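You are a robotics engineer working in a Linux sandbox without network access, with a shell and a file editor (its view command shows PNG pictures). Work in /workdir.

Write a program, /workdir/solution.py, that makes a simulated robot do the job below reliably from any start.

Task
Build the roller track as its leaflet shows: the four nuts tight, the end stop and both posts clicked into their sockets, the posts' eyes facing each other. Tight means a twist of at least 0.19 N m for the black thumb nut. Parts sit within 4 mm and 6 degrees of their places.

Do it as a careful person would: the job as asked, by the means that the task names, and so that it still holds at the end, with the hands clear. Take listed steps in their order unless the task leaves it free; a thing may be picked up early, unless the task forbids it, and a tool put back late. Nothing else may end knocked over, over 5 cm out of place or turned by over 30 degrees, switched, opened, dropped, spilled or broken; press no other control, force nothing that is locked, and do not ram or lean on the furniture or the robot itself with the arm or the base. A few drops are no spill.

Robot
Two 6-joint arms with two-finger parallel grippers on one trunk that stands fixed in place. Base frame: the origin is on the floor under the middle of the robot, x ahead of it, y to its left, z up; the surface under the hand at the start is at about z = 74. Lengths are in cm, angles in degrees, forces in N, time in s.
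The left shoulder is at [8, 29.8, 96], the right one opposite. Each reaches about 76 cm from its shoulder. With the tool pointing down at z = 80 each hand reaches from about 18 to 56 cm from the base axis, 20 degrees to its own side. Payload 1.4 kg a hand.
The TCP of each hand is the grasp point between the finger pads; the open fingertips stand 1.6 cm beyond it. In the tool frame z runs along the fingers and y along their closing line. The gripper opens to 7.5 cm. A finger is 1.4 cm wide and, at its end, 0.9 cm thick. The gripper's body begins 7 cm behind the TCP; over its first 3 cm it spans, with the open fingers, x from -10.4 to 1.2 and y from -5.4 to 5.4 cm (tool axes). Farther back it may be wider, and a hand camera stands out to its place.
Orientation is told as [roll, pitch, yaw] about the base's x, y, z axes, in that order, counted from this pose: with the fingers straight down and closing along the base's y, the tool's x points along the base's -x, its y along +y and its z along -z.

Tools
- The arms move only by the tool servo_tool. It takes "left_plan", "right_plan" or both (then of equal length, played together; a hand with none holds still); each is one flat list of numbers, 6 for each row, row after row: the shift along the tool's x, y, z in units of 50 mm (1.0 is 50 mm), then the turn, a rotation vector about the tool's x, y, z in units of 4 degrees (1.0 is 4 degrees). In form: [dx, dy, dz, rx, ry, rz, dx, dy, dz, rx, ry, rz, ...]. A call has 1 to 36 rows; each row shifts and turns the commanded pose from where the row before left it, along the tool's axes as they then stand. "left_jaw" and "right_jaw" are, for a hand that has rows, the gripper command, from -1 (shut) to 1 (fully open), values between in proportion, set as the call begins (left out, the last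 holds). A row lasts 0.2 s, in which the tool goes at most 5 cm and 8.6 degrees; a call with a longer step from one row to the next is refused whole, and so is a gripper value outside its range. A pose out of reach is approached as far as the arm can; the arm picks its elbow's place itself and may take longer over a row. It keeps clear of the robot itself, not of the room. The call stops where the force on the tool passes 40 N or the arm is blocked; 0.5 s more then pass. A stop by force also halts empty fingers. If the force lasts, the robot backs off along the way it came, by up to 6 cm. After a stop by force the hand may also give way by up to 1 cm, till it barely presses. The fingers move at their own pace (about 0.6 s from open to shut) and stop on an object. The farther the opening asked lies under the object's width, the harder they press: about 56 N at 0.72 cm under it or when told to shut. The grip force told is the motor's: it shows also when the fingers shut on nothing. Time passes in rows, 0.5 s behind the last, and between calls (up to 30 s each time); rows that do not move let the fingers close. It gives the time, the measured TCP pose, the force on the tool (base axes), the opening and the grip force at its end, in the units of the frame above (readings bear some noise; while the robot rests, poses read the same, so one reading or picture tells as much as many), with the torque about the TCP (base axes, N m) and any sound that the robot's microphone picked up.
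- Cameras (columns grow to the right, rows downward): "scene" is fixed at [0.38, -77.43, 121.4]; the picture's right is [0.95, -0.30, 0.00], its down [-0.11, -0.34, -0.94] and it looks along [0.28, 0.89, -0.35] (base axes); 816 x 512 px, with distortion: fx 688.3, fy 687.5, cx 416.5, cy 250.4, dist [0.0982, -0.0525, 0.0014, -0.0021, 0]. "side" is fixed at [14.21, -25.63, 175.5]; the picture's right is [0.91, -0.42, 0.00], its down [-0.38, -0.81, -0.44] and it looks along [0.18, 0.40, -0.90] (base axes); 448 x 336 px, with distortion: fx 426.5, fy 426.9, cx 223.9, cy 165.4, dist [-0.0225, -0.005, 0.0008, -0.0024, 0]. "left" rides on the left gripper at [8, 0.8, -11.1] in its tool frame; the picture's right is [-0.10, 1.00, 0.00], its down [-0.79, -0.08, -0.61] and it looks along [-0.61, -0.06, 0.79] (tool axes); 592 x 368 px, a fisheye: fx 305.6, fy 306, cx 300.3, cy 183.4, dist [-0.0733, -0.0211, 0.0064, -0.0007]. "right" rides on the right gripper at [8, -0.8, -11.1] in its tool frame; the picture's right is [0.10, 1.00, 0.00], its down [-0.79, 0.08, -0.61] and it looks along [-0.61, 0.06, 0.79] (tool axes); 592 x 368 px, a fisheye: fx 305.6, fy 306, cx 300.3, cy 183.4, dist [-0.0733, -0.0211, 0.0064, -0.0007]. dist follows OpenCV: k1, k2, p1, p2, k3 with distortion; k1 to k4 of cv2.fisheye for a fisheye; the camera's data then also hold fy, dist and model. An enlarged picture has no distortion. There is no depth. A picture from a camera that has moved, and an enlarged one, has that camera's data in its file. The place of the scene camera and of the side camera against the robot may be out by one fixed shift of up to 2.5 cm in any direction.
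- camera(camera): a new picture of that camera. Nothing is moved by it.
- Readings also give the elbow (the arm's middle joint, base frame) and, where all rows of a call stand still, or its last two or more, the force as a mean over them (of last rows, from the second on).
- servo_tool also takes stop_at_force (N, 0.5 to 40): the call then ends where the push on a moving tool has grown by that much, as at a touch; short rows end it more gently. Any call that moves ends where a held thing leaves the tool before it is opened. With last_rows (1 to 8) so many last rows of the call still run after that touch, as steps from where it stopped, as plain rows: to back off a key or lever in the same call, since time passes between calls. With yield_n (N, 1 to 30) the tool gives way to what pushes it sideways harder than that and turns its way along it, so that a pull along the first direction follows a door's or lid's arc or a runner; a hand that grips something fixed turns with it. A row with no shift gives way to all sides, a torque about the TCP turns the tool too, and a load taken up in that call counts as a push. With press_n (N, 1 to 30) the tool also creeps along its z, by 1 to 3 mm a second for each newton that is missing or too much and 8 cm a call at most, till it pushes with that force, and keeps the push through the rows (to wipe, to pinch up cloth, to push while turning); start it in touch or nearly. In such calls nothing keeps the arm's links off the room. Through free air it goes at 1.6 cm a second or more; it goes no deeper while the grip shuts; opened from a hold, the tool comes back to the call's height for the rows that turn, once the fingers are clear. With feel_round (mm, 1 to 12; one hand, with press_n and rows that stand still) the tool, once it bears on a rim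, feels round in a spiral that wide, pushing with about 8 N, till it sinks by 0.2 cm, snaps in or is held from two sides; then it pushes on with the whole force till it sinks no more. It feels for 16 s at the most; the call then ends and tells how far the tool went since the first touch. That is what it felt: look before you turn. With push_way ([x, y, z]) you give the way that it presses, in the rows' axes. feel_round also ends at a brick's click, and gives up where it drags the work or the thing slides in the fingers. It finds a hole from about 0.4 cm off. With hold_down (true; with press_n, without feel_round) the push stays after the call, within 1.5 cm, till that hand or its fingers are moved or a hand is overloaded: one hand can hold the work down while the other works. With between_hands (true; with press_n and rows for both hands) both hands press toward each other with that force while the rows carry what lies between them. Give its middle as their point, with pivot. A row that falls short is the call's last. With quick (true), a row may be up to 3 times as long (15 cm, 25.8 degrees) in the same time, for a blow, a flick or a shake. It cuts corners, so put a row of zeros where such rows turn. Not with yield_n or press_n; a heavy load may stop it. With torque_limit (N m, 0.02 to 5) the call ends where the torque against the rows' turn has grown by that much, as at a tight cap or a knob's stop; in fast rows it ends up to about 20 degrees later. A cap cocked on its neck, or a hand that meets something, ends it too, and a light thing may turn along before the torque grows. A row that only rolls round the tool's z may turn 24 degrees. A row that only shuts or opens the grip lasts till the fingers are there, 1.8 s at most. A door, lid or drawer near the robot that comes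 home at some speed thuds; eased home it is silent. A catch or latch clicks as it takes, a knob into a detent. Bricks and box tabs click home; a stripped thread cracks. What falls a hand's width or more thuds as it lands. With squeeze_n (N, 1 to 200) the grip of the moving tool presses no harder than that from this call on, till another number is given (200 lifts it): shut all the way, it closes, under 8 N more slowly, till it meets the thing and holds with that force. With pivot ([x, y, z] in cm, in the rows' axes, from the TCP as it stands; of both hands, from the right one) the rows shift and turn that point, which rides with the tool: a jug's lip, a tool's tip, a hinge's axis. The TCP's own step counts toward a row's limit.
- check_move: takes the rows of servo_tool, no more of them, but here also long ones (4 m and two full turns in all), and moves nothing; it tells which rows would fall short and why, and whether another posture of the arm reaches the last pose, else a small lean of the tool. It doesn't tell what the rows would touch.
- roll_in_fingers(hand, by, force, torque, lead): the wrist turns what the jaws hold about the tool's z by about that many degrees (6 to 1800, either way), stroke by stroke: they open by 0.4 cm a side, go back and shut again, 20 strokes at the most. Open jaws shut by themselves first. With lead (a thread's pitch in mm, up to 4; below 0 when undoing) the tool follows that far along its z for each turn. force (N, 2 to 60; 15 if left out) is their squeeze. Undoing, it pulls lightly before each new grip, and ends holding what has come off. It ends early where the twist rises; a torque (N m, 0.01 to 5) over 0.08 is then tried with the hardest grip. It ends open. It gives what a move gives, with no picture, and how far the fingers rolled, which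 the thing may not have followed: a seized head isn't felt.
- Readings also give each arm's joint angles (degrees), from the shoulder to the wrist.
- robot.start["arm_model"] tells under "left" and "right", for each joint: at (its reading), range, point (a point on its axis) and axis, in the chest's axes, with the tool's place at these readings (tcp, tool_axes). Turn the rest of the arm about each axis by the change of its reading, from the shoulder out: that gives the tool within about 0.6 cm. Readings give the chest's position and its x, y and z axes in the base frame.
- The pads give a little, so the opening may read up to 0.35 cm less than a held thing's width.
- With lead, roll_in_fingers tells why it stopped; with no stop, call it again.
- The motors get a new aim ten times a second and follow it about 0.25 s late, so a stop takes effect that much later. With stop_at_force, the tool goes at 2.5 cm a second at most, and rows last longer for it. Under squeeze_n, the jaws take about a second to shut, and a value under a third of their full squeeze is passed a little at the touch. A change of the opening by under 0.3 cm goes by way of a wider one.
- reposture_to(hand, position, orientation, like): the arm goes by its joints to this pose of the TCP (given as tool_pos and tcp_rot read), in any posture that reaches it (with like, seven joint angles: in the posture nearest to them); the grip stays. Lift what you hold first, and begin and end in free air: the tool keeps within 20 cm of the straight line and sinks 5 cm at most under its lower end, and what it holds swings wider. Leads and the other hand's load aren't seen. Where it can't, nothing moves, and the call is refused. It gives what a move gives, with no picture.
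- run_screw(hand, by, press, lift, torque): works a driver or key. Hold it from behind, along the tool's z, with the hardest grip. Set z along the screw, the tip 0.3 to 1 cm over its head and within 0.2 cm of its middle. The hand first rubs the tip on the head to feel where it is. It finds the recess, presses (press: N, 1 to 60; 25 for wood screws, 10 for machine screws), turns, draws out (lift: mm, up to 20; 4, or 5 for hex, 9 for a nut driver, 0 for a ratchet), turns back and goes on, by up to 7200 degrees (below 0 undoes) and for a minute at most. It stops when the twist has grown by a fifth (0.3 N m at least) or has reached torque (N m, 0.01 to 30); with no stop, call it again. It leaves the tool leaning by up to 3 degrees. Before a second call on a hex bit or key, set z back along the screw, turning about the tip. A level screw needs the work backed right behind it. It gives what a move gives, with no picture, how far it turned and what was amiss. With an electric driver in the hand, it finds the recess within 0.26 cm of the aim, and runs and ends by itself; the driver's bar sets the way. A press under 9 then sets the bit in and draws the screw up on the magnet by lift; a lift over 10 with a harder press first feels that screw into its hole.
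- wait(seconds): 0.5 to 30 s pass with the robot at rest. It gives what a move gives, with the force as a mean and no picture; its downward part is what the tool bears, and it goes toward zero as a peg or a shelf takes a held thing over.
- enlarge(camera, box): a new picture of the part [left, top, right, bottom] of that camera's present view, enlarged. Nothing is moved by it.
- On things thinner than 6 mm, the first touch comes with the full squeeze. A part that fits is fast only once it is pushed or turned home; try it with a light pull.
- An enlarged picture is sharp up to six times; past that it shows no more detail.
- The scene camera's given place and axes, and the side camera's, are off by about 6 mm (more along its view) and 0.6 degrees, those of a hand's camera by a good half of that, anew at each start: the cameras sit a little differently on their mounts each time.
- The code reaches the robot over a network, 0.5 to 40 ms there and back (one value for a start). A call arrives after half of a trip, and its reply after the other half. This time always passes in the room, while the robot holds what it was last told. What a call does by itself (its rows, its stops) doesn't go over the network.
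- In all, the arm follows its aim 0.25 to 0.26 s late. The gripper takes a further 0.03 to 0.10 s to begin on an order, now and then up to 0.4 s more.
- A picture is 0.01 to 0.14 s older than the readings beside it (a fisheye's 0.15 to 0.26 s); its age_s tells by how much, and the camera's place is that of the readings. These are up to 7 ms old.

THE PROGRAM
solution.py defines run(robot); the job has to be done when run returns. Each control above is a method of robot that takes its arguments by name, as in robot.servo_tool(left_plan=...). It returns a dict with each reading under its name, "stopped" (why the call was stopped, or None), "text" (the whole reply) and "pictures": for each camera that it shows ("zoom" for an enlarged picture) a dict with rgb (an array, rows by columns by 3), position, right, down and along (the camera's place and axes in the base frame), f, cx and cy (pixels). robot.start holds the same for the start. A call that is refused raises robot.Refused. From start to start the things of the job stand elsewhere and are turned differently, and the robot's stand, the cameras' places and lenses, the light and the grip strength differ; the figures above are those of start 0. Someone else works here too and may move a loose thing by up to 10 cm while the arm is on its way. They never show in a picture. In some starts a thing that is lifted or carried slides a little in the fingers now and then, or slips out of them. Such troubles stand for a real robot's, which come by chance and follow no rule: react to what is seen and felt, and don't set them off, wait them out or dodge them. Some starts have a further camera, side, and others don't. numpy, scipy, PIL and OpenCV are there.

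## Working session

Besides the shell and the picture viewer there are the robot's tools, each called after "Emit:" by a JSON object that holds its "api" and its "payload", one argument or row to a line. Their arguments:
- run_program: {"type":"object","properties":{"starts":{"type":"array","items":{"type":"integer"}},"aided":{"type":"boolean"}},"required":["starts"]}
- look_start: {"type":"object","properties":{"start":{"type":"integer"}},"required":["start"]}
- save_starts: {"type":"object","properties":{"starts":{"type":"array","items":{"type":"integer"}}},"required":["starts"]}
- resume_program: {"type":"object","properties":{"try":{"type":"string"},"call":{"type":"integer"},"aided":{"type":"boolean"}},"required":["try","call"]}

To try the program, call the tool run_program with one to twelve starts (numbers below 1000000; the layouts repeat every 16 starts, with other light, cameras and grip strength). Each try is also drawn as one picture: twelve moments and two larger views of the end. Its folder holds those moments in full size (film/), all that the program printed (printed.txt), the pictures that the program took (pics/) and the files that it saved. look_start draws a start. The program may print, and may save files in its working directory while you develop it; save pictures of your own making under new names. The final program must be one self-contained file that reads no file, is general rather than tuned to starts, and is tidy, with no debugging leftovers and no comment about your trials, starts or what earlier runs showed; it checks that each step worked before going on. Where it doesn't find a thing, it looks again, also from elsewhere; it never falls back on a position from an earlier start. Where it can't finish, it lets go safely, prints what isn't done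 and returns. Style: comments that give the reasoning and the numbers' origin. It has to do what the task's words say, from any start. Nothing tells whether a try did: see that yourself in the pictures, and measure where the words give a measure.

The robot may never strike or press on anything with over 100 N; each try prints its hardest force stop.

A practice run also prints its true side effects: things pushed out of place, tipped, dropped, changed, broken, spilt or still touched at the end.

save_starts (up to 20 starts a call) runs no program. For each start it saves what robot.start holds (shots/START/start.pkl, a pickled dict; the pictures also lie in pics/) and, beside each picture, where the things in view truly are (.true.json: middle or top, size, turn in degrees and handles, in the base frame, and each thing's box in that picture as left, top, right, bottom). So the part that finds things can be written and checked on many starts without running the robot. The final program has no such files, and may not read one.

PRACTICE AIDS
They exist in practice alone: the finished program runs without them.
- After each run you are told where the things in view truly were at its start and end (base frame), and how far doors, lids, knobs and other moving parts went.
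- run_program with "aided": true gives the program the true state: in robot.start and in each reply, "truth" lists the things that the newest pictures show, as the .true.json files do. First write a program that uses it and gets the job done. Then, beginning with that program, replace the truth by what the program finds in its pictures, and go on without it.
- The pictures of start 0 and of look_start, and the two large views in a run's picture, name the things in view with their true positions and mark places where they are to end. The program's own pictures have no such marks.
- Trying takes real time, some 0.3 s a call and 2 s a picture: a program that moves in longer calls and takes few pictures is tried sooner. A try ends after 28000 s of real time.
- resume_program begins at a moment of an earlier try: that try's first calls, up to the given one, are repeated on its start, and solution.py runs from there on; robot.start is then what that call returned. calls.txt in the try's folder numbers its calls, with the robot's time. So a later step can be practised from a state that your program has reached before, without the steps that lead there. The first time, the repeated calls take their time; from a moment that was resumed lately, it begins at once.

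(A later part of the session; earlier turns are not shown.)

```bash
cd /workdir; cat src/30_vision.py src/35_search.py
```

```text
# ------------------------------------------------------------------------------------------------------------- vision

HUES = {  # middle and half width of the hue, least saturation
    "red": (0, 17, 0.4), "blue": (218, 20, 0.4), "green": (143, 25, 0.35), "yellow": (50, 12, 0.5), "wood": (34, 13, 0.25)}
PAINT = {"roller": "green", "rail": "yellow", "stop": "red", "sender": "blue"}


class View:
    """An enlarged hand-camera picture. Its pose follows the arm's calibration, also a later one."""

    def __init__(self, arm, picture):
        self.arm, self.rgb = arm, picture["rgb"]
        self.width = max(arm.width, arm.span if arm.held else 0)  # the fingers give round a load
        self.read = joints(shift(*-arm.told_base) @ picture_pose(picture) @ inv(arm.told_mount)) + arm.lash
        self.f, self.centre = picture["f"], np.array([picture["cx"], picture["cy"]]) - 0.5
        self.size = np.array(self.rgb.shape[1::-1])
        lab = cv2.GaussianBlur(cv2.cvtColor(self.rgb.astype(np.float32) / 255, cv2.COLOR_RGB2Lab), (0, 0), 0.6)
        self.lab = (100 * lab).astype(np.int16)  # whole hundredths take half the memory
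        self.maps, self.outlines, self.fix = {}, {}, np.eye(4)
        self.beside = []  # the other hand's solids, with their poses

    @property
    def tool(self):
        return self.fix @ self.arm.forward(self.read + self.arm.offsets)

    @property
    def pose(self):
        return self.tool @ self.arm.mount

    def project(self, Q):
        return Q[..., :2] / np.maximum(Q[..., 2:], 1e-3) * self.f + self.centre

    def profiles(self, px, normal, reach):
        """Lab colours across the picture's edges, a pixel apart and averaged a little along them."""
        across = np.arange(-reach, reach + 1)[:, None] * normal[:, None]
        return sum(sample(self.lab, (px + k * normal[:, ::-1] * (1, -1))[:, None] + across) / 300 for k in (-1.7, 0, 1.7))

    def colour(self, name):
        """How well each pixel has the colour, from 0 to 255; "open" marks those that the gripper does not hide."""
        if "open" not in self.maps:
            self.sort_colours()
        if name == "busy" and name not in self.maps:
            reach = int(self.f / 25) | 1  # the width of a post's stem, seen from afar
            self.maps[name] = cv2.dilate(self.edges()[0], np.ones((reach, reach), np.uint8))
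        return 255 - self.maps[name[4:]] if name.startswith("not ") else self.maps[name]

    def sort_colours(self):
        free = np.full(self.rgb.shape[:2], 255, np.uint8)
        for solid, M in gripper(np.eye(4), self.width, SEEN_FINGERS):
            Q = apply(inv(self.arm.mount) @ M, solid.points)
            cv2.fillConvexPoly(free, cv2.convexHull(self.project(Q[Q[:, 2] > 1.5]).astype(np.int32)), 0)
        rgb = cv2.GaussianBlur(self.rgb, (0, 0), 0.8).astype(np.float32) + 4
        self.white = self.arm.white
        if self.white is None:
            # The table is grey, so in a wide view the commonest tint near grey is that of the light and the camera.
            some = rgb[::6, ::6][free[::6, ::6] > 0]
            tints, tint = np.log(some / some.mean(1, keepdims=True)), np.zeros(3)
            for width in (0.3, 0.2, 0.12, 0.08):
                grey = np.exp(-0.5 * (norm(tints - tint) / width) ** 2) * some.mean(1)
                tint = grey @ tints / (grey.sum() + 1e-6)
            self.white = np.exp(tint) * np.percentile(some.mean(1)[grey >= np.median(grey)], 80)
        hue, saturation, value = cv2.split(cv2.cvtColor((rgb / self.white).astype(np.float32), cv2.COLOR_RGB2HSV))
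        maps = {key: ramp(abs((hue - middle + 180) % 360 - 180), half + 4, half - 4) * ramp(saturation, least - 0.1, least + 0.1)
                for key, (middle, half, least) in HUES.items()}
        maps["dark"] = ramp(value, 0.8, 0.55) * ramp(saturation, 0.45, 0.3)
        maps["lighter"] = 1 - 0.6 * maps["dark"]  # asks little, as shadows and the bench's edge are dark too
        maps["black"] = ramp(value, 0.5, 0.3) * ramp(saturation, 0.6, 0.4)
        maps["pale"] = ramp(value, 0.3, 0.5) * ramp(saturation, 0.3, 0.18)
        self.maps.update({key: (255 * m).astype(np.uint8) for key, m in maps.items()}, open=free)

    def edges(self):
        """How clear an edge each pixel has, and across which direction, in steps of 1/256 of a half turn."""
        if "edges" not in self.maps:
            lab = cv2.GaussianBlur(self.lab.astype(np.float32) / 100, (0, 0), 0.7)
            dx, dy = (cv2.Sobel(lab, cv2.CV_32F, i, 1 - i) / 8 for i in (1, 0))
            xx, yy, xy = (dx * dx).sum(2), (dy * dy).sum(2), (dx * dy).sum(2)
            self.maps["edges"] = ((255 * (xx + yy) / (xx + yy + 1)).astype(np.uint8),
                                  (np.arctan2(2 * xy, xx - yy) * 128 / np.pi % 256).astype(np.uint8))
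        return self.maps["edges"]


def sample(image, px):
    return cv2.remap(image, px.astype(np.float32), None, cv2.INTER_LINEAR, borderMode=cv2.BORDER_REPLICATE)


def outline(view, camera, thing, M, blockers, spacing):
    """Points on the edges that the view shows of a thing at M, in its frame: places, directions and ways out of it."""
    N = inv(camera) @ M
    eye, E = inv(N)[:3, 3], thing.solid.edges
    front = np.einsum("ek,efk->fe", eye - E[:, 0], E[:, 2:]) > 0
    rim = front[0] ^ front[1]
    drawn = rim | thing.solid.sharp & front[0]
    E, rim = E[drawn], rim[drawn]
    ends = apply(N, E[:, :2])
    ends[..., 2] = np.maximum(ends[..., 2], 2)
    length = np.minimum(norm(view.project(ends[:, 0]) - view.project(ends[:, 1])), 3000)
    count = np.diff(np.r_[0, np.round(np.cumsum(length) / spacing)]).astype(int)
    e = np.repeat(np.arange(len(E)), count)
    t = (np.arange(len(e)) - np.repeat(np.cumsum(count) - count, count) + 0.5) / count[e]
    P = E[e, 0] + t[:, None] * (E[e, 1] - E[e, 0])
    Q = apply(N, P)
    px = view.project(Q)
    ok = (Q[:, 2] > 2) & (px > 3).all(1) & (px < view.size - 4).all(1)
    P, e = P[ok], e[ok]
    for other, W, margin in [(thing.solid, M, 0)] + blockers:
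        back = inv(W)
        A, source = apply(back @ M, P + 0.02 * (E[e, 2] + E[e, 3])), apply(back, camera[:3, 3])
        way = other.middle - source
        near = np.flatnonzero(way @ way - (unit(A - source) @ way) ** 2 < (other.radius + 0.2) ** 2)
        if len(near):
            gone = near[other.hides(A[near], source, margin)]
            P, e = np.delete(P, gone, 0), np.delete(e, gone)
    return P, unit(E[e, 1] - E[e, 0]), (E[e, 2] + E[e, 3]) * rim[e, None]


class Match:
    """The four strongest picture edges beside each point of some moved things' outlines, up to reach cm away."""

    def __init__(self, view, things, move, reach, others):
        camera, poses, spacing = view.pose, [move @ thing.pose for thing in things], 5 if reach < 0.3 else 9
        self.view, self.from_base, outlines, blockers = view, inv(camera), [], None
        for thing, M in zip(things, poses):
            # Working out what is hidden takes most of the time, and it changes little while the thing stays near.
            corners, known = apply(self.from_base @ M, thing.solid.bounds), view.outlines.get((thing, spacing))
            if not known or norm(corners - known[0]).max() > 0.05 + 2 * reach:
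                blockers = blockers or ([(t.solid, W, 0.04) for t, W in zip(things, poses)] + [(t.solid, t.pose, 0.04) for t in others]
                                        + [(s, W, 0.03) for s, W in gripper(view.tool, view.width, SEEN_FINGERS) + view.beside])
                known = view.outlines[thing, spacing] = corners, *outline(
                    view, camera, thing, M, [b for b in blockers if b[1] is not M], spacing)
            outlines.append((apply(M, known[1]), known[2] @ M[:3, :3].T, known[3] @ M[:3, :3].T))
        self.P, along, out = map(np.vstack, zip(*outlines))
        if not len(self.P):
            return
        Q = apply(self.from_base, self.P)
        self.px = view.project(Q)
        self.normal = unit(view.project(apply(self.from_base, self.P + 0.01 * along)) - self.px)[:, ::-1] * (1, -1)
        self.scale = view.f / np.median(Q[:, 2])
        self.reach = np.clip(reach * self.scale, 2.5, 40)
        r = int(np.ceil(self.reach))
        colours = view.profiles(self.px, self.normal, r + 2)
        slope = norm(colours[:, 2:] - colours[:, :-2]) / 2
        a, b, c = slope[:, :-2], slope[:, 1:-1], slope[:, 2:]
        peaks = np.where((b > a) & (b >= c), b, 0)
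        best = np.argsort(-peaks, axis=1)[:, :4]
        fraction = np.clip((a - c) / np.minimum(2 * (a - 2 * b + c), -1e-6), -0.5, 0.5)
        self.offset = best - r + np.take_along_axis(fraction, best, 1)
        peaks = np.take_along_axis(peaks, best, 1)
        # One Lab unit a pixel is about what stands out from the grain.
        self.strength = peaks ** 2 / (peaks ** 2 + 1) * np.sqrt(peaks / (peaks[:, :1] + 1e-6))
        # An edge of a painted part counts little unless it has that colour on its inner side, or on both sides.
        side = np.sum((view.project(apply(self.from_base, self.P + 0.01 * out)) - self.px) * self.normal, 1)
        inner = (0.5 + np.sign(side.round(6)) / 2)[:, None]
        kinds = np.repeat([thing.kind for thing in things], [len(P) for P, _, _ in outlines])
        for kind in set(kinds) & set(PAINT):
            before, after = (sample(view.colour(PAINT[kind]), self.px[:, None] + (self.offset + k)[..., None] *
                                    self.normal[:, None]) / 255 for k in (-3, 3))
            self.strength[kinds == kind] *= (0.3 + 0.7 * (inner * before + (1 - inner) * after))[kinds == kind]

    def weigh(self, move, sigma):
        Q = apply(self.from_base @ move, self.P)
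        miss = self.offset - np.sum((self.view.project(Q) - self.px) * self.normal, 1)[:, None]
        return Q, miss, self.strength * np.exp(-0.5 * (miss / sigma) ** 2)

    def hits(self, move):
        """How well each point lies on an edge. Edges are rounded by some 0.03 cm, which close up is over a pixel."""
        return self.weigh(move, max(1, 0.035 * self.scale))[2].max(1)

    def equations(self, move, frame, sigma):
        """Normal equations for a further step in the given frame."""
        Q, miss, w = self.weigh(move, sigma)
        total = w.sum(1)
        miss = (w * miss).sum(1) / (total + 1e-9)
        w = total / (total + 0.15) / (2 * max(sigma, 1)) ** 2  # halved, as neighbouring points err together
        N = self.from_base @ frame
        g = np.c_[self.normal, -np.sum(self.normal * Q[:, :2], 1) / Q[:, 2]] * self.view.f / Q[:, 2:] @ N[:3, :3]
        J = np.hstack([g, np.radians(cross(apply(inv(N), Q), g))])
        return J.T @ (J * w[:, None]), J.T @ (w * miss)


class Fit:
    """Moves some things, as one, onto the edges in the views; pose is where the first of them comes to lie.

    doubt holds the standard errors of their places in cm and degrees, along and about the axes of frame (the first
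    thing's upright frame if none is given), and x a first step. score is the share of the outline that ends on edges.
    """

    def __init__(self, things, views, doubt, reaches=(0.5, 0.2, 0.08), others=(), frame=None, x=np.zeros(6)):
        frame = level(things[0].pose) if frame is None else frame
        prior, others = np.diag(1 / np.square(doubt)), [thing for thing in others if thing not in things]
        for reach in reaches:
            begun = frame @ step(x)
            matches = [m for m in (Match(view, things, begun @ inv(frame), reach, others) for view in views) if len(m.P)]
            for share in np.geomspace(0.5, 0.2, 6):
                F, H, g = frame @ step(x), prior.copy(), -prior @ x
                for m in matches:
                    h, b = m.equations(F @ inv(begun), F, max(share * m.reach, 0.8))
                    H, g = H + h, g + b
                x = twist(step(x) @ step(1.3 * np.linalg.solve(H, g)))  # reweighting converges slowly, so overshoot
        self.move, self.x, self.information = frame @ step(x) @ inv(frame), x, H - prior
        self.pose = self.move @ things[0].pose
        hits = [m.hits(frame @ step(x) @ inv(begun)) for m in matches]
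        self.each = np.array([(h.mean(), len(h)) for h in hits]).ravel()
        self.count = sum(map(len, hits))
        self.score = sum(h.sum() for h in hits) / (self.count + 5)


def best_fit(things, views, doubt, starts, others, frame=None, reach=0.5):
    """Tries a fit from several first steps, since parallel edges and shadows offer false ones."""
    rough = [Fit(things, views, doubt, (reach, 0.6 * reach), others, frame, np.asarray(x, float)) for x in starts]
    rough.sort(key=lambda fit: -fit.score)
    fits = [Fit(things, views, doubt, (0.2, 0.08), others, frame, fit.x) for fit in rough[:2]]
    return max(fits, key=lambda fit: fit.score)


def finger_outline(view, mount):
    """Pixels on both fingers' silhouettes, with their outward normals."""
    counts = (16, 12, 6, 3, 0, 6, 10, 10)
    P, D = np.array([(a + (i + 0.5) / n * (b - a), unit(b - a))
                     for a, b, n in zip(FINGER_OUTLINE, FINGER_OUTLINE[1:], counts) for i in range(n)]).swapaxes(0, 1)
    P = np.vstack([(P + (0, view.width / 2, 0)) * (1, s, 1) for s in SIGNS])
    D = np.vstack([D * (s, 1, s) for s in SIGNS])
    px = view.project(apply(inv(mount), P))
    return px, unit(view.project(apply(inv(mount), P + 0.01 * D)) - px)[:, ::-1] * (-1, 1)


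def find_mount(arm, views):
    """The camera's pose in the tool frame, from pictures of the dark fingers at two openings."""
    shifts = box(range(-90, 91, 3), range(-90, 91, 3), [0])[:, :2]
    score = 0
    for view in views:
        slope = np.stack(np.gradient(cv2.GaussianBlur(view.lab[..., 0] / 100, (0, 0), 3))[::-1], -1)
        px, normal = finger_outline(view, arm.told_mount)
        at = np.clip(np.round(px + shifts[:, None]), 0, view.size - 1).astype(int)
        score += np.clip(np.sum(slope[at[..., 1], at[..., 0]] * normal, -1), 0, 3).mean(1)
    x = np.r_[-shifts[score.argmax()] / views[0].f * 13, 0, 0, 0, 0]  # the fingers are some 13 cm from the camera
    doubt = np.repeat([0.4, 0.25], 3)  # how differently the cameras sit on their mounts
    for reach in (20, 10, 5, 3):
        seen = []
        for view in views:
            px, normal = finger_outline(view, arm.told_mount @ step(x))
            light = view.profiles(px, normal, reach + 2)[..., 0]
            slope = (light[:, 2:] - light[:, :-2]) / 2
            k = slope[:, 1:-1].argmax(1)
            a, b, c = (slope[np.arange(len(k)), k + i] for i in range(3))
            offset = k - reach + np.clip((a - c) / np.minimum(2 * (a - 2 * b + c), -1e-6), -0.5, 0.5)
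            ok = (b > 2) & (px > 5).all(1) & (px < view.size - 6).all(1)
            seen.append((view, ok, normal, px + offset[:, None] * normal))
        result = least_squares(lambda x: np.concatenate(
            [np.sum((finger_outline(view, arm.told_mount @ step(x))[0] - px) * normal, 1)[ok]
             for view, ok, normal, px in seen] + [x / doubt]), x, loss="soft_l1", max_nfev=12)
        x = result.x
    # The outline has 252 points in the two pictures; a true fit has most of them within a pixel.
    return arm.told_mount @ step(x) if np.sum(abs(result.fun) < 1) > 130 else None


# ------------------------------------------------------------------------------------------------------------- search

def column(*heights):
    return box([0], [0], heights)


# For each kind: the turn after which it looks the same, the grid step of a search, and points that have a colour seen
# from any side ("not" for those beside it that must not have it). The first group lies about the upright axis.
LOOKS = {
    "bed": (360, 1.0, [("dark", box((-2, 2), (-2, 2), [1])), ("dark", box((-7, -3.5, 3.5, 7), (-6, 0, 6), [1])),
                       ("red", box((9.5, 12.1), pair(1.3), [1.7])), ("blue", box(pair(1.3), (-7.5, -4.9), [1.7]))]),
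    "full tray": (180, 0.7, [("green", column(2)), ("green", box(np.arange(-2, 3) * PITCH, (-2.3, 0, 2.3), [2])),
                             ("wood", box((-8.5, -5.4, -1.8, 1.8, 5.4, 8.5), pair(3.6), [2.2]))]),
    "full rack": (180, 0.7, [("wood", column(0.75)), ("wood", box((-8.5, -4, 0, 4, 8.5), (-3.5, 0, 3.5), [0.75])),
                             ("not wood", np.vstack([box(pair(12), (-3, 0, 3), [0]), box((-6, 0, 6), pair(7), [0])]))]),
    "tray": (180, 0.7, [("wood", column(0.45)), ("wood", box((-8.5, -5.4, -1.8, 1.8, 5.4, 8.5), pair(3.6), [2.2]))]),
    "leaflet": (80, 0.7, [("green", on_leaflet([4.7], (-0.5, 0, 0.5))), ("yellow", on_leaflet((3.1, 6.3), (-3, 0, 3))),
                          ("not dark", on_leaflet((1.6, 10.5, 20), (8, 19, 22, 33)))]),
    "plate": (180, 0.5, [("busy", column(4)), ("pale", box((-9, -5.4, -1.8, 1.8, 5.4, 9), [0], (2, 4.4)))]),
    "rail": (180, 0.5, [("yellow", column(0.6)), ("yellow", box((-11.4, -8, -4, 4, 8, 11.4), pair(0.4), [0.6])),
                        ("not yellow", box((-14.5, -12.9, 12.9, 14.5), [0], [0.5])),
                        ("not yellow", box((-8, 0, 8), pair(1.9), [0.6]))]),
    "roller": (180, 0.5, [("green", column(0)), ("green", box(pair(0.5), (-2.5, 0, 2.5), [0])),
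                          ("not green", box([0], pair(4), [0]))]),
    "nut": (0, 0.4, [("dark", drum([(0.6, 0.9)], 6)), ("lighter", drum([(2.1, 0.8)], 10))]),
    "stop": (180, 0.5, [("red", column(0.6, 2, 4, 6.3)), ("red", box([0], pair(1.7), (2, 4, 6.3)))]),
    "sender": (90, 0.5, [("blue", column(0.6, 2, 3.5, 5, 6.6, 7.8))]),
    "reflector": (90, 0.4, [("busy", column(0.6, 3, 5, 7.5)), ("pale", column(0.6, 2, 3.5, 5, 6.6, 7.8))]),
}
LOOKS["rack"] = LOOKS["full rack"]


def least_score(kind):
    """Half the score of a true fit. A roller's is low, as its round ends show few edges."""
    return 0.25 if kind == "roller" else 0.38


def lookup(view, Q):
    """Rows and columns of points in the camera's frame, and which of them the picture shows."""
    px = view.project(Q) + 0.5
    x, y = np.moveaxis(np.clip(px, 0, view.size - 1).astype(np.int32), -1, 0)
    return (y, x), (Q[..., 2] > 2) & (px > 0).all(-1) & (px < view.size).all(-1) & (view.colour("open")[y, x] > 0)


def placed(N, P):
    """The points P under each of the poses N."""
    return np.einsum("kij,nj->kni", N[:, :3, :3], P, optimize=True) + N[:, None, :3, 3]


def colour_score(groups, poses, views, spread=0.0, unseen=0.2):
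    """For each pose, how well the marks have their colours, forgiving spread cm; a hidden group scores unseen."""
    score = 1.0
    for name, P in groups:
        total, count = 0.0, 0.0
        for view in views:
            Q = placed(inv(view.pose) @ poses, P)
            at, seen = lookup(view, Q)
            if seen.any():
                size = 2 * int(spread * view.f / np.median(Q[seen, 2])) + 1
                image = cv2.dilate(view.colour(name), np.ones((size, size), np.uint8))
                total, count = total + (image[at] / 255 * seen).mean(1), count + seen.mean(1)
        score = score * (total + 0.1 * unseen) / (count + 0.1)
    return score * np.ones(len(poses))


def edge_score(solid, poses, views, spread):
    """For each pose, how much better the pictures' edges agree with the solid's than with edges across them."""
    lengths = norm(solid.edges[:, 1] - solid.edges[:, 0]) * solid.sharp
    at = np.linspace(0, lengths.sum(), 122)[1:-1]
    e = np.searchsorted(np.cumsum(lengths), at)
    a, b, m, n = solid.edges[e].swapaxes(0, 1)
    P = b + unit(a - b) * (np.cumsum(lengths)[e] - at)[:, None]
    total, count = 0.0, 20.0
    for view in views:
        N = inv(view.pose) @ poses
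        Q = placed(N, P)
        (y, x), seen = lookup(view, Q)
        if seen.any():
            rays = -np.einsum("kij,ki->kj", N[:, :3, :3], N[:, :3, 3])[:, None] - P
            seen &= np.maximum(np.sum(rays * m, -1), np.sum(rays * n, -1)) > 0
            along = view.project(placed(N, P + 0.05 * unit(b - a))) - view.project(Q)
            k = np.round(np.arctan2(along[..., 0], -along[..., 1]) * 8 / np.pi).astype(int) % 8
            size = 2 * int(spread * view.f / np.median(Q[..., 2]).clip(8) + 0.5) + 1
            clear, across = view.edges()
            maps = np.array([cv2.dilate(clear * (across - np.uint8((32 * i - 25) % 256) < 51), np.ones((size, size), np.uint8))
                             for i in range(8)])
            total = total + ((maps[k, y, x] / 255 - maps[(k + 4) % 8, y, x] / 510) * seen).sum(1)
            count = count + seen.sum(1)
    return total / count * np.ones(len(poses))


def candidates(kind, views, allowed, count, rest=np.eye(4), spread=0.0):
    """The likeliest poses of a thing that rests on the table where the function allowed says so, best first."""
    period, grid, groups = LOOKS[kind]
    solid, period = SOLIDS[kind], period if tilt(rest) < 1 else 360
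    cells = box(np.arange(18, 85, grid), np.arange(-50, 60, grid), [TABLE])  # what the arms reach, and the leaflet
    cells = cells[allowed(cells)]
    poses = np.tile(rest, (len(cells), 1, 1))
    poses[:, :3, 3] += cells
    name, P = groups[0]
    out = norm(apply(rest, P)[:, :2])
    score = colour_score([(name, P[out < out.min() + 0.6])], poses, views, spread)
    cells = cells[np.argsort(-score)[:min(np.sum(score > 0.3), 6000)]]
    if not len(cells):
        return []
    span = norm(apply(rest, solid.corners)[:, :2]).max()
    turns = np.linspace(0, period, int(np.radians(period) * span / grid / 1.2) + 1, endpoint=False)
    best, scores = np.zeros((0, 4, 4)), np.zeros(0)
    for angle in turns:
        poses = np.tile(Rz(angle) @ rest, (len(cells), 1, 1))
        poses[:, :3, 3] += cells
        best, scores = np.r_[best, poses], np.r_[scores, colour_score(groups, poses, views, spread)]
        keep = np.argsort(-scores)[:400 if kind in PAINT or span > 5 else 6000]  # small grey things are told by edges
        best, scores = best[keep], scores[keep]
    scores *= np.concatenate([edge_score(solid, best[i:i + 1000], views, 0.55 * grid + spread)
                              for i in range(0, len(best), 1000)]).clip(0.01)
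    found = []
    while len(found) < count and scores.max() > 0:
        found.append(best[scores.argmax()])
        scores[norm(best[:, :3, 3] - found[-1][:3, 3]) < min(span, 2.0) + 0.2] = 0
    return found


def lengthwise(rail, view, others):
    """How far a rail's colour lies along its length from where it is thought to be, which its long edges cannot tell."""
    marks, steps = box(np.arange(-24, 24, 0.25), [0], [0.55]), np.arange(-12, 12.1, 0.25)
    P, eye = apply(rail.pose, marks), view.pose[:3, 3]
    at, seen = lookup(view, apply(inv(view.pose), P))
    for other in others:
        seen &= ~other.solid.hides(apply(inv(other.pose), P), apply(inv(other.pose), eye), 0.3)
    yellow, eye = (view.colour("yellow")[at] / 255 - 0.5) / 2 * seen, apply(inv(rail.pose), eye)
    gains = np.array([yellow @ rail.solid.hides(marks - (x, 0, 0), eye - (x, 0, 0)) for x in steps])
    gains -= gains[steps == 0]  # in cm of the line that come to have the right colour
    best = np.argmax(gains - abs(steps) / 5)
    LOG("lengthwise", steps[best], gains[best]) if steps[best] else 0
    return steps[best] if gains[best] > 0.8 else 0


def shown(view, solid, M):
    """The share of a solid that lies in the picture and clear of the gripper."""
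    return lookup(view, apply(inv(view.pose) @ M, solid.points))[1].mean()


def vouch(kind, views, guess, others):
    """Fits a candidate in each view that shows it, as the views disagree by millimetres. Gives a score and a pose."""
    solid, fits, hits = SOLIDS[kind], [], []
    for view in views:
        if shown(view, solid, guess) > 0.4:
            fits.append(Fit([Thing(kind, guess)], [view], (0.4, 0.4, 0.05, 0.2, 0.2, 15), (0.6, 0.3, 0.12), others))
            colour = colour_score(LOOKS[kind][2], fits[-1].pose[None], [view], unseen=1)[0]
            hits.append(fits[-1].score * fits[-1].count * min((2 if kind in PAINT else 1.25) * colour, 1))
    return (sum(hits) / (sum(f.count for f in fits) + 10), fits[np.argmax(hits)].pose) if fits else (0.0, guess)


def eye_forward(post, views, others):
    """The post's pose with its eye along y: of its four quarter turns, that with most of the eye's colour in place."""
    marks = apply(shift(0, 1.18, 7.32) @ Rx(90), drum([(0.2, 0), (0.45, 0)], 8))
    marks = np.vstack([marks, apply(shift(0, 0.98, 7.32) @ Rx(90), drum([(0.7, 0)], 16))])
    colour, poses, votes = "red" if post.kind == "reflector" else "black", [post.pose @ Rz(90 * k) for k in range(4)], []
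    for M in poses:
        votes.append(0.0)
        for view in views:
            if shown(view, post.solid, M) > 0.4:
                W = Fit([Thing(post.kind, M)], [view], (0.3, 0.3, 0.05, 0.2, 0.2, 4), (0.4, 0.15), others).pose
                Q = apply(inv(view.pose) @ W, marks)
                at, seen = lookup(view, Q)
                seen &= ~post.solid.hides(marks, apply(inv(W), view.pose[:3, 3]))
                votes[-1] += np.sum((view.colour(colour)[at] / 255 - 0.3) * seen * view.f / Q[:, 2])
    LOG("eye", post.kind, np.array(votes).round())
    return poses[np.argmax(votes)]
```

```bash
cd /workdir; cat src/40_arm.py
```

```text
# --------------------------------------------------------------------------------------------------------------- arms
# Link lengths and ranges are those of robot.start["arm_model"], with all joints counted from the upright upper arm
# and the hanging hand: swing, shoulder, elbow, wrist pitch, wrist roll, hand turn. The elbow is kept 9 degrees short of
# its stop, because a nearly straight arm falls centimetres short of where it is read to be.

LOWEST, HIGHEST = np.array([-148, -88, -57, -178, -88, -118]), np.array([148, 118, 85, -2, 88, 118])
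UPPER_ARM, FOREARM, WRIST = 26.4, (24.5, 0, 6), 7.4
DOWN = Ry(180)
HAND = shift(-4.4, 0, -16.63) @ DOWN
# How far a joint's aim must lead before friction lets it go: some three quarters of what slow to-and-fro moves show,
# since too much lead makes corrections overshoot.
SLACK = np.array([0.03, 0.15, 0.06, 0.35, 0.35, 0.42])
STIFFNESS = np.array([250, 250, 200, 15, 9, 8])  # N m for each radian that a joint trails its aim
LASH = np.array([0.13, 0.04, 0.02, 0.04, 0.07, 0.05])  # how far pictures show each link to trail its motor's reading


def hand_pose(x, y, z, yaw=0.0, pitch=0.0):
    """Fingers down, the camera behind them as seen along yaw; a negative pitch leans the fingertips forward."""
    return shift(x, y, z) @ Rz(yaw) @ Ry(pitch) @ DOWN


def picture_pose(picture):
    u, _, v = np.linalg.svd(np.c_[picture["right"], picture["down"], picture["along"]])
    M = shift(*picture["position"])
    M[:3, :3] = u @ v
    return M


def chain(q):
    """The tool's pose from the foot of the arm."""
    return (Rz(q[0]) @ shift(2) @ Ry(q[1]) @ shift(z=UPPER_ARM) @ Ry(q[2]) @ shift(*FOREARM)
            @ Ry(q[3]) @ shift(z=-WRIST) @ Rx(q[4]) @ Rz(q[5]) @ HAND)


def joints(M):
    """The inverse of chain, elbow up. Beyond reach the elbow comes out past its stop."""
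    E = M @ inv(HAND)
    p = E[:3, 3]
    swing = np.degrees(np.arctan2(p[1], p[0]))
    R = Rz(-swing) @ E
    pitch = np.arctan2(R[0, 2], R[2, 2])
    roll, spin = np.arcsin(np.clip(-R[1, 2], -1, 1)), np.arctan2(R[1, 0], R[1, 1])
    out, up = np.hypot(p[0], p[1]) - 2 + WRIST * np.sin(pitch), p[2] + WRIST * np.cos(pitch)
    a, b = UPPER_ARM, norm(FOREARM)
    cosine = (out ** 2 + up ** 2 - a * a - b * b) / (2 * a * b)
    bend = np.arccos(max(cosine, -1)) if cosine < 1 else 1 - cosine
    shoulder = np.arctan2(out, up) - np.arctan2(b * np.sin(bend), a + b * np.cos(bend))
    elbow = bend - np.arctan2(FOREARM[0], FOREARM[2])
    return np.r_[swing, np.degrees([shoulder, elbow, pitch - shoulder - elbow, roll, spin])]


class Arm:
    """One arm in true coordinates: offsets turn the motors' readings into the joints' real angles.

    told is the tool's pose as it is read, counted from the told place of the arm's foot; base is the foot's true place.
    """

    def __init__(self, robot, side):
        self.robot, self.side = robot, side
        self.told_base = np.array(robot.start["chest position"]) + (6, 30 if side == "left" else -30, 0)
        self.base, self.offsets, self.errors = self.told_base, np.zeros(6), np.zeros(9)
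        picture = robot.start["pictures"].get(side) or robot.camera(camera=side)["pictures"][side]
        self.lens = {key: picture[key] for key in ("f", "fy", "cx", "cy", "dist")}
        self.frame = picture["rgb"].shape[1::-1]
        self.read, self.lash, self.white, self.heard = None, np.zeros(6), None, ""
        self.note(robot.start)
        self.restart()
        self.first = self.q
        self.told_mount = inv(shift(*self.told_base) @ self.told) @ picture_pose(picture)
        self.mount = self.told_mount
        self.held, self.span, self.fix = None, 0.0, np.eye(4)

    def correct(self, errors):
        """Takes six joint offsets and a small shift. In its first posture the tool's place is read about right."""
        self.goal = self.goal + errors[:6] - self.offsets
        self.errors, self.offsets = errors, errors[:6]
        self.base = self.told_base + (chain(self.first) - chain(self.first + self.offsets))[:3, 3] + errors[6:]

    def forward(self, q):
        return shift(*self.base) @ chain(q)

    def inverse(self, M):
        return joints(shift(*-self.base) @ M)

    def margin(self, M):
        """Degrees to the nearest joint stop, of the readings or of an elbow that reaches M from the told foot."""
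        read = self.inverse(M) - self.offsets
        least = np.minimum(read - LOWEST, HIGHEST - read).min()
        return least if least < 0 or read[2] > 0 else min(least, joints(shift(*-self.told_base) @ M)[2] - LOWEST[2])

    def note(self, reply):
        self.told = shift(*(reply[self.side + "_tool_pos"] - self.told_base))
        self.told[:3, :3] = Rotation.from_euler("xyz", reply[self.side + "_tcp_rot"], degrees=True).as_matrix()
        self.told = self.told @ DOWN
        before, self.read = self.read, joints(self.told)
        if before is not None:
            self.lash = np.clip(self.lash + before - self.read, -LASH, LASH)
        self.width, self.force = reply[self.side + "_width"], np.array(reply[self.side + "_ft_force"])
        self.torque = np.array(reply[self.side + "_torque"])
        self.reply, self.heard = reply, self.heard + str(reply.get("heard", ""))

    @property
    def q(self):
        return self.read + self.lash + self.offsets

    @property
    def pose(self):
        return self.forward(self.q)

    def restart(self):
        """After a stop the robot takes up its aim from where the arm stands."""
        self.aim, self.goal, self.slack, self.bias = self.told, self.q, -self.lash, np.zeros(6)

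    def rebase(self):
        """Takes the aim anew from the readings after a move through free air, when each joint trails by its slack.

        Rows are steps from the robot's aim, so a degree of error in it grows to half a cm within 30 cm.
        """
        self.goal, self.bias = self.q, np.zeros(6)
        self.aim = chain(self.goal - self.offsets + self.slack)

    def play(self, path, rest=3, width=None, **options):
        """Runs through joint angles, one row each, and tells whether it got to the end."""
        rows = []
        for q in path:
            self.slack = np.clip(self.slack + 6 * (q - self.goal), -SLACK - LASH, SLACK + LASH)
            self.goal = q
            aim = chain(q - self.offsets + self.slack + self.bias)
            x = twist(inv(self.aim) @ aim)
            parts = int(max(norm(x[:3]) / 4.8, norm(x[3:]) / 8.3)) + 1  # a row takes 5 cm and 8.6 degrees at most
            for M in [self.aim @ step(x * (i + 1) / parts) for i in range(parts)]:
                rows.append(twist(inv(self.aim) @ M) / (5, 5, 5, 4, 4, 4))
                self.aim = M
        rows += [np.zeros(6)] * rest
        if width is not None and not self.held:
            options[self.side + "_jaw"] = float(np.clip(width / 3.75 - 1, -1, 1))
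        for i in range(0, len(rows), 36):
            self.note(self.robot.servo_tool(**{self.side + "_plan": np.ravel(rows[i:i + 36]).tolist()}, **options))
            if self.reply["stopped"] or "as far as the arm can" in self.reply["text"]:
                self.restart()
            if self.held and ("left the tool" in self.reply["text"] or self.width < self.span - 0.45):
                raise Astray(self.held, "slipped out of the fingers")
            if self.reply["stopped"] or "as far as the arm can" in self.reply["text"]:
                return False
        return True

    def line(self, A, B, pace=1.0):
        """Joint angles along a straight line, in steps of pace cm or three times as many degrees."""
        x = twist(inv(A) @ B)
        n = int(max(norm(x[:3]), norm(x[3:]) / 3) / pace) + 1
        return [self.inverse(A @ step(x * (i + 1) / n)) for i in range(n)]

    def slide(self, M, pace=1.0, **options):
        if self.margin(M) < -12:
            raise Trouble("a move is out of reach")
        return self.play(self.line(self.forward(self.goal), M, pace), **options)

    def jaws(self, width, rest=4, **options):
        self.play([], rest, width, **options)

    def bodies(self, M, width):
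        return gripper(M, width, SOLID_FINGERS) + [(CAMERA, M)]

    def raised(self, q, floor):
        """The posture near q in which hand and load are above floor(points); at long reach it draws in and leans."""
        for _ in range(12):
            M = self.forward(q)
            P = [apply(W, solid.corners) for solid, W in self.bodies(M, 6)]
            P = np.vstack(P + ([apply(M @ self.held.local, self.held.solid.bounds)] if self.held else []))
            lack = np.max(floor(P) - P[:, 2])
            if lack < 0.05:
                break
            M = shift(z=min(lack, 3)) @ M
            inward = shift(*apply(Rz(q[0]), (-0.3, 0, 0)))
            for _ in range(20):
                if self.inverse(M)[2] > min(q[2], LOWEST[2] + 10):
                    break
                M = inward @ M
            q = self.inverse(M)
            q[3] = min(q[3], HIGHEST[3] + self.offsets[3] - 3)
        return q

    def travel(self, M, floor, rest=4, **options):
        """Goes up, across above floor, and down to M."""
        start, end = self.goal, self.inverse(M)
        if self.margin(M) < -12:
            raise Trouble("a place is out of reach")
        a, b = self.raised(start, floor), self.raised(end, floor)
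        way = [start] + self.line(self.forward(start), self.forward(a), 2)
        way += [self.raised(a + (b - a) * t, floor) for t in np.linspace(0, 1, 13)[1:]]
        way = np.array(way + self.line(self.forward(b), M, 2))
        moves = np.array([twist(inv(self.forward(p)) @ self.forward(q)) for p, q in zip(way, way[1:])])
        rows = np.r_[0, np.cumsum(np.maximum(norm(moves[:, :3]) / 3.5, norm(moves[:, 3:]) / 7.5) + 1e-6)]
        n = int(rows[-1]) + 3  # easing in and out takes a row at each end
        speed = np.minimum(np.minimum(np.arange(n) + 1, n - np.arange(n)), 3)
        at = np.cumsum(speed) / speed.sum() * rows[-1]
        self.bias = np.zeros(6)
        if not self.play(np.array([np.interp(at, rows, joint) for joint in way.T]).T, rest, **options):
            raise Trouble("the arm was stopped on its way: %s" % (self.reply["stopped"] or "out of reach"))
        LOG("   miss", self.goal - self.q)
        self.rebase()

    def back_off(self, distance=4.0):
        """Draws the hand back along its fingers."""
        self.slide(self.pose @ shift(z=-distance), 1.5)
        self.rebase()

    def jacobian(self, q, point):
        """How far a point of the tool frame goes for each degree of each joint, one row for a joint."""
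        return np.array([apply(self.forward(q + 0.1 * e), point) - apply(self.forward(q), point) for e in np.eye(6)]) / 0.1

    def bear(self, M, point, forces):
        """Stays at M while a point of the tool frame bears on something with these forces, one row each.

        Aiming lower would not do: the wrist is so soft that it would tilt, and push sideways by up to half as much.
        """
        q = self.inverse(M)
        lead = np.degrees(np.degrees(np.array(forces) @ self.jacobian(q, point).T / 100) / STIFFNESS)
        return self.play(q + lead)

    def nudge(self, M, point, sharp, above=0.0, **options):
        """One step from where the arm is read to be, to bring a point of the tool frame above its place under M.

        Friction makes small moves of the wrist uncertain. So wrist joints that are within sharp degrees are aimed at
        the middle of the band in which it holds them, and the stiff first three joints make up for them.
        """
        now, q, place = self.q, self.inverse(M), apply(M, point) + (0, 0, above)
        q[3:] = np.where(abs(q - now)[3:] < sharp, now[3:], q[3:])
        for _ in range(2):
            J = self.jacobian(q, point)[:3]
            q[:3] += np.linalg.solve(J @ J.T + 1e-4 * np.eye(3), J @ (place - apply(self.forward(q), point)))
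        miss = self.goal - now
        crept = (self.slack == 0) & (abs(miss) > 0.12)  # so its aim has wandered to the edge of the band
        self.bias = np.clip(self.bias + miss + crept * np.sign(miss) * SLACK, -1.5, 1.5)
        self.goal, self.slack = now, np.zeros(6)
        return self.play([q], **options)

    def settle(self, M, point, within, sharp, above=0.0, tries=4):
        for _ in range(tries):
            off = apply(self.pose, point) - apply(M, point) - (0, 0, above)
            if norm(off) < within and abs(self.inverse(M) - self.q)[3:].max() < 1.5 * sharp:
                break
            self.nudge(M, point, sharp, above)

    def zoom(self, u, v, half):
        """An undistorted picture of the square about the direction (u, v, 1) of the hand camera."""
        lens = self.lens
        ends = np.array([[[u - half, v], [u + half, v]]], float)
        K = np.array([[lens["f"], 0, lens["cx"]], [0, lens["fy"], lens["cy"]], [0, 0, 1]], float)
        x, y = cv2.fisheye.distortPoints(ends, K, np.array(lens["dist"][:4], float))[0].T
        middle = np.clip(y.mean(), 6, self.frame[1] - 6)  # a flat box is filled out to a square, even past the frame
        frame = [max(x[0], 0), middle - 5, min(x[1], self.frame[0]), middle + 5]
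        return View(self, self.robot.enlarge(camera=self.side, box=[int(round(b)) for b in frame])["pictures"]["zoom"])

    def look(self, points, spare=1.0):
        """A picture of these points, and of spare cm round them."""
        P = apply(inv(self.pose @ self.mount), points)
        depth = np.maximum(P[:, 2:], 4)
        low, high = ((P[:, :2] - spare) / depth).min(0), ((P[:, :2] + spare) / depth).max(0)
        low, high = np.clip(low, (-1, -1.4), (0.6, 0)), np.clip(high, (-0.6, -1), (1, 0.35))  # the palm hides v > 0.35
        middle = np.maximum((low + high) / 2, (-1, -0.64))
        return self.zoom(*middle, np.clip(np.r_[middle - low, high - middle].max(), 0.14, 0.85))
```

```bash
cd /workdir; cat src/50_survey.py
```

```text
# -------------------------------------------------------------------------------------------------------- calibration

LANDMARKS = ("bed", "full tray", "full rack")
LOOSE = {"rail": 2, "stop": 1, "sender": 1, "nut": 4, "reflector": 1}
POSTS = ("reflector", "sender")
STANDING = ("stop",) + POSTS


def sight(kind, view, guess=None):
    """Where a big thing stands before the camera: (kind, view, pose in the camera's frame, covariance), or None."""
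    guesses = [guess] if guess is not None else candidates(kind, [view], lambda P: P[:, 0] < 72, 2, spread=0.5)
    fits = [Fit([Thing(kind, M)], [view], (2, 2, 2, 4, 4, 4), (1.5, 1, 0.6, 0.3, 0.15, 0.08)) for M in guesses]
    fit = max(fits, key=lambda f: f.score, default=None)
    if fit is None or fit.score < 0.58 or fit.count < 200:
        return None
    # Besides the fit's own error, play and flex put the hand some 0.08 cm and 0.15 degrees off in each posture.
    tool = inv(fit.pose) @ view.tool
    J = np.array([twist(tool @ step(e) @ inv(tool)) for e in np.diag(np.repeat([0.08, 0.15], 3))]).T
    return kind, view, inv(view.pose) @ fit.pose, 4 * np.linalg.inv(fit.information + 1e-3 * np.eye(6)) + J @ J.T


def calibrate(arms, sightings):
    """Sets each arm's joint offsets so that the landmarks stand level and still. Returns their poses."""
    kinds = sorted({kind for kind, _, _, _ in sightings})
    roots = [np.linalg.cholesky(np.linalg.inv(cover)).T for _, _, _, cover in sightings]
    begun = {kind: view.pose @ N for kind, view, N, _ in sightings}
    doubt = np.array([0.3, 0.6, 0.9, 4, 1.5, 3.5, 0.15, 0.15, 0.2])  # the wrist has most of the error that the task tells of

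    def unpack(x):
        arms[0].correct(x[:9].copy())
        arms[1].correct(x[9:18].copy())
        return {kind: shift(a, b, TABLE) @ Rz(c) for kind, (a, b, c) in zip(kinds, x[18:].reshape(-1, 3))}

    def errors(x):
        places = unpack(x)
        out = [x[:18] / np.tile(doubt, 2)]
        for (kind, view, N, _), root in zip(sightings, roots):
            D = inv(view.pose @ N) @ places[kind]
            out.append(root @ twist(D @ Rz(180) if D[0, 0] < 0 and LOOKS[kind][0] == 180 else D))
        return np.concatenate(out)

    x = np.concatenate([arm.errors for arm in arms] + [[*begun[kind][:2, 3], heading(begun[kind])] for kind in kinds])
    result = least_squares(errors, least_squares(errors, x, max_nfev=4).x, loss="cauchy", f_scale=3, max_nfev=8)
    places = unpack(result.x)
    LOG("calib", *[a.errors for a in arms], "res", norm(result.fun[18:].reshape(-1, 6)).round(1))
    return places


# -------------------------------------------------------------------------------------------------------------- scene

class Scene:
    """The two arms and what is known of the table."""

    def __init__(self, robot):
        self.arms = [Arm(robot, side) for side in ("left", "right")]
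        self.things, self.views, self.sightings, self.places = [], [], [], {}
        self.bed = self.leaflet = self.area = None
        self.stand = Thing("stand", np.eye(4))
        self.lost = []  # things to be looked for anew
        self.missed = []  # the tool's poses in grasps that failed
        self.stuck = []  # parts that cannot be moved aside

    def others(self, *left_out):
        return [thing for thing in self.things if thing not in left_out]

    def floor(self, P):
        """The height to travel at: 3 cm over the posts, the tallest parts, and as far from the leaflet and the panel."""
        height = np.where(P[:, 0] < 19, 15.5, 12.4)  # the stand's slab ends at x = 16.4, 13.5 cm over the table
        for thing in self.things:
            if thing.kind in ("leaflet", "panel"):
                x, y, _ = apply(inv(thing.pose), P).T
                over = np.minimum((x + 5.5) * np.sqrt(3), 30) * (abs(y - 13.7) < 25)
                height = np.maximum(height, over if thing.kind == "leaflet" else 16 * (x > -19) * (y > -1))
        return TABLE + height

    def park(self, arm):
        """Draws an arm in to its own side, out of the other's way, and turns its camera on the bed."""
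        side = np.sign(arm.base[1])
        q = np.array([30 * side, -2, 8, -14, 0, 0.0])
        if self.bed:
            def astray(wrist):  # the bed should show above the fingertips, with the wrist bent no more than that needs
                way = unit(apply(inv(arm.forward(np.r_[q[:3], wrist]) @ arm.mount), self.bed.middle + (0, 0, 3)))
                return np.r_[way - (0, -0.3, 0.95), (wrist - q[3:]) / (200, 200, 600)]
            q[3:] = least_squares(astray, (-15, 0, -60 * side), bounds=((-50, -50, -105), (-12, 50, 105))).x
        if abs(q - arm.q).max() > 8:
            arm.travel(arm.forward(q), self.floor, width=0.5)

    def go(self, arm, M, **options):
        self.park(self.arms[arm is self.arms[0]])
        arm.travel(M, self.floor, **options)

    def overlook(self, arm, place, yaw=0.0, height=22.0):
        """Takes the camera as nearly over a place as the arm allows, seen along yaw from the arm's foot."""
        swing = np.degrees(np.arctan2(*(place - arm.base)[1::-1]))
        for back in range(40):
            M = shift(place[0], place[1], TABLE + height) @ Rz(swing) @ shift(-back) @ Ry(-min(back, 16)) @ Rz(yaw)
            M = M @ shift(3) @ DOWN
            if arm.margin(M) > 8:
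                return self.go(arm, M, width=7.5)
        raise Trouble("no arm's posture looks at a place")

    def note_landmarks(self, view):
        self.views.append(view)
        for kind in LANDMARKS:
            guess = self.places.get(kind)
            if guess is None or shown(view, SOLIDS[kind], guess) > 0.4:
                seen = guess is not None and sight(kind, view, guess) or sight(kind, view)
                self.sightings += [seen] if seen else []
        if self.sightings and self.sightings[-1][1] is view:
            self.places = calibrate(self.arms, self.sightings)

    def check_camera(self, arm):
        """Finds how the camera sits, from the fingers; if the background hides their edges it waits for another."""
        if arm.mount is arm.told_mount:
            views = []
            for width in (1.0, 6.0):
                arm.jaws(width)
                views.append(arm.zoom(0, 0.05, 0.4))
            mount = find_mount(arm, views)
            arm.mount = arm.mount if mount is None else mount

    def survey(self):
        """Each hand looks over its half of the table, and from two sides at a landmark to tell its joints apart."""
        for arm in self.arms:
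            side = np.sign(arm.base[1])
            for x, y, pitch in ((37, 10, -5), (45, 12, -18), (49, 34, -18), (37, 34, -5)):
                self.go(arm, hand_pose(x, y * side, 98, 0, pitch), width=7.5)
                view = arm.zoom(0, -0.52, 0.85)
                self.check_camera(arm)
                self.note_landmarks(view)
            arm.white = np.median([view.white for view in self.views[-4:]], 0)
            if self.places:
                near = min(self.places.values(), key=lambda M: norm(M[:3, 3] - arm.base - (25, 0, 0)))[:3, 3]
                for yaw in (-75, 75):
                    self.overlook(arm, near, yaw)
                    self.note_landmarks(arm.look(near + box(pair(12), pair(12), (0, 4)), 0))
        for arm, y in itertools.product(self.arms, (22, 0, 48)):
            if len(self.places) < len(LANDMARKS):
                self.overlook(arm, np.array([45, y * np.sign(arm.base[1]), TABLE]))
                self.note_landmarks(arm.zoom(0, -0.52, 0.85))
        if len(self.places) < len(LANDMARKS):
            raise Trouble("not found: " + ", ".join(kind for kind in LANDMARKS if kind not in self.places))
        self.bed, tray, rack = (Thing(kind.split()[-1], self.places[kind]) for kind in LANDMARKS)
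        self.things = [self.bed, tray, rack, self.stand] + [Thing("plate", M, rack) for M in IN_RACK]
        self.things += [Thing("roller", M, tray) for M in IN_TRAY]
        fits = [Fit([Thing("leaflet", M)], self.views, (1, 1, 0.3, 0.3, 2, 3), (1.5, 1, 0.5, 0.25), self.things)
                for M in candidates("leaflet", self.views, lambda P: P[:, 0] > 45, 3, Rz(-40), 0.4)]
        best = max(fits, key=lambda fit: fit.score, default=None)
        if best and best.score > 0.35:
            self.leaflet = Thing("leaflet", level(best.pose))
            self.things.append(self.leaflet)
        LOG("leaflet", [round(f.score, 2) for f in fits])
        for kind, count in LOOSE.items():
            self.things += self.gather(kind, count)
        self.mark_off(self.unexplained())
        self.views, self.sightings = [], []

    def vacant(self, P, others, gap=0.5):
        """Which places on the table are before the leaflet and clear of the other things."""
        free = np.full(len(P), True)
        if self.leaflet:
            x, y, _ = apply(inv(self.leaflet.pose), P).T
            free = (x < -2) & (x > -55) & (abs(y - 13.7) < 45)  # the bench is 50 cm deep there, the kit's share 70 wide
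        for thing in others:
            sides = ConvexHull(apply(thing.pose, thing.solid.corners)[:, :2]).equations
            free &= (P[:, :2] @ sides[:, :2].T + sides[:, 2]).max(1) > gap
        return free

    def gather(self, kind, count, likely=(), fallen=False):
        """Finds the things of a kind; likely are poses to try first. A doubtful one is looked at from close by.

        While some are missing it looks from more places, and is a little less choosy each time.
        """
        more = [(x, y, yaw) for yaw in (0, 60) for x, y in itertools.product((52, 30), (-8, 18, -30, 42))]
        found, rejected, least = [], [], least_score(kind) + 0.02
        while True:
            known, guesses = self.things + found, list(likely)
            for rest in RESTS[kind] if fallen else RESTS[kind][:1]:
                guesses += candidates(kind, self.views, lambda P: self.vacant(P, known + [t for _, t in rejected]),
                                      count + 5, rest, 0.15)
                for lift in (1, 2) if fallen and kind in PAINT else ():  # on top of something
                    guesses += candidates(kind, self.views, lambda P: self.vacant(P, [t for t in known if t.kind == kind]),
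                                          2, shift(z=lift) @ rest, 0.15)
            ranked = sorted((vouch(kind, self.views, M, known) for M in guesses), key=lambda scored: -scored[0])
            LOG(kind, [(round(float(s), 2), M[:3, 3].round(1)) for s, M in ranked[:count + 2]])
            for score, M in ranked:
                thing = Thing(kind, M)
                if len(found) < count and score > least / 2 and self.apart(thing, found):
                    if score < least or kind in POSTS:
                        score, thing.local = self.look_closer(kind, M)
                    if score < least:
                        rejected.append((score, thing))
                    else:
                        found.append(thing)
            for score, thing in sorted(rejected, key=lambda scored: -scored[0]):
                if len(found) < count and score >= least and self.apart(thing, found):
                    found.append(thing)
            if len(found) == count:
                for post in found if kind in POSTS else ():
                    post.local = eye_forward(post, self.views, self.things)
                return found
            if not more:
                raise Trouble("not found: " + kind)
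            least *= 0.92
            for x, y, yaw in (more.pop(0), more.pop(0)):
                self.views.append(self.close_view(np.array([[x, y, TABLE]]), yaw, 15))

    def apart(self, thing, found):
        """Whether a thing is not one that is known already."""
        same = [t for t in self.things + found if t.kind == thing.kind and abs(t.middle[2] - thing.middle[2]) < 3]
        return self.vacant(thing.middle[None], same)[0]

    def look_closer(self, kind, guess):
        """Scores a candidate afresh in a close view, in which it may lie a centimetre from where it was expected."""
        thing = Thing(kind, guess)
        self.views.append(self.close_view(thing.bounds))
        rest = shift(*-thing.middle[:2], -TABLE) @ guess
        poses = [guess] + candidates(kind, self.views[-1:], lambda P: norm((P - thing.middle)[:, :2]) < 2.5, 1, rest)
        turns = (0, 90, 180, 270) if kind in POSTS else (0,)
        found = [vouch(kind, self.views[-1:], M @ Rz(a), self.things) for M in poses for a in turns]
        LOG("  close", np.array([s for s, _ in found]))
        return max(found, key=first)

    def close_view(self, points, yaw=0.0, spare=3.0):
        arm = min(self.arms, key=lambda a: norm(points.mean(0) - a.base))
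        self.overlook(arm, points.mean(0), yaw, 17)
        return arm.look(points, spare)

    def unexplained(self):
        """Points over the table that no view shows against bare table, and that no known thing explains."""
        P = box(np.arange(14, 80, 0.5), np.arange(-48, 56, 0.5), [TABLE + 1.5])
        for view in self.views:
            at, seen = lookup(view, apply(inv(view.pose), P))
            P = P[~seen | (view.colour("pale")[at] < 128)]
        return P[self.vacant(P, self.things, 1.0)]

    def mark_off(self, points):
        """Notes the kit's share of the bench, which is all that is known to be firm and free, and what is beside it.

        The neighbours' leaflets stand in line with the kit's own. Their coloured boxes show among the points; the
        grey panel does not, but it keeps 8 cm behind the tape that the kit's left end nearly touches.
        """
        frame = self.leaflet.pose if self.leaflet else shift(75, 0, TABLE)
        P = np.vstack([apply(inv(frame), thing.bounds) for thing in self.things if thing.kind not in ("stand", "leaflet")])
        (front, right, _), (back, left, _) = P.min(0), P.max(0)
        self.area = Thing("area", frame, solid=Solid([box((front + 1.5, back + 1.5), (right - 1.5, left + 1.5), (0, 1))]))
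        self.things += [Thing("panel", frame @ shift(y=left + 6)), Thing("leaflet", frame @ shift(2, right - 40))]
        corner, mask = np.array([front + 4, right - 15]), np.zeros((100, 180), np.uint8)
        cells = np.round((apply(inv(frame), points)[:, :2] - corner) / 0.5).astype(int)
        mask[tuple(cells[((cells >= 0) & (cells < mask.shape)).all(1)].T)] = 1
        for operation in (cv2.MORPH_CLOSE, cv2.MORPH_OPEN):  # closes the gaps of lettering, then drops specks and lines
            mask = cv2.morphologyEx(mask, operation, np.ones((5, 5), np.uint8))
        for y, x, wide, long, _ in cv2.connectedComponentsWithStats(mask)[2][1:] * 0.5:
            solid = Solid([box((x - 0.5, x + long), (y - 0.5, y + wide), (0, 2.5)) + (*corner, 0)])
            if not right < solid.middle[1] < left:
                self.things.append(Thing("box", frame, solid=solid))
```

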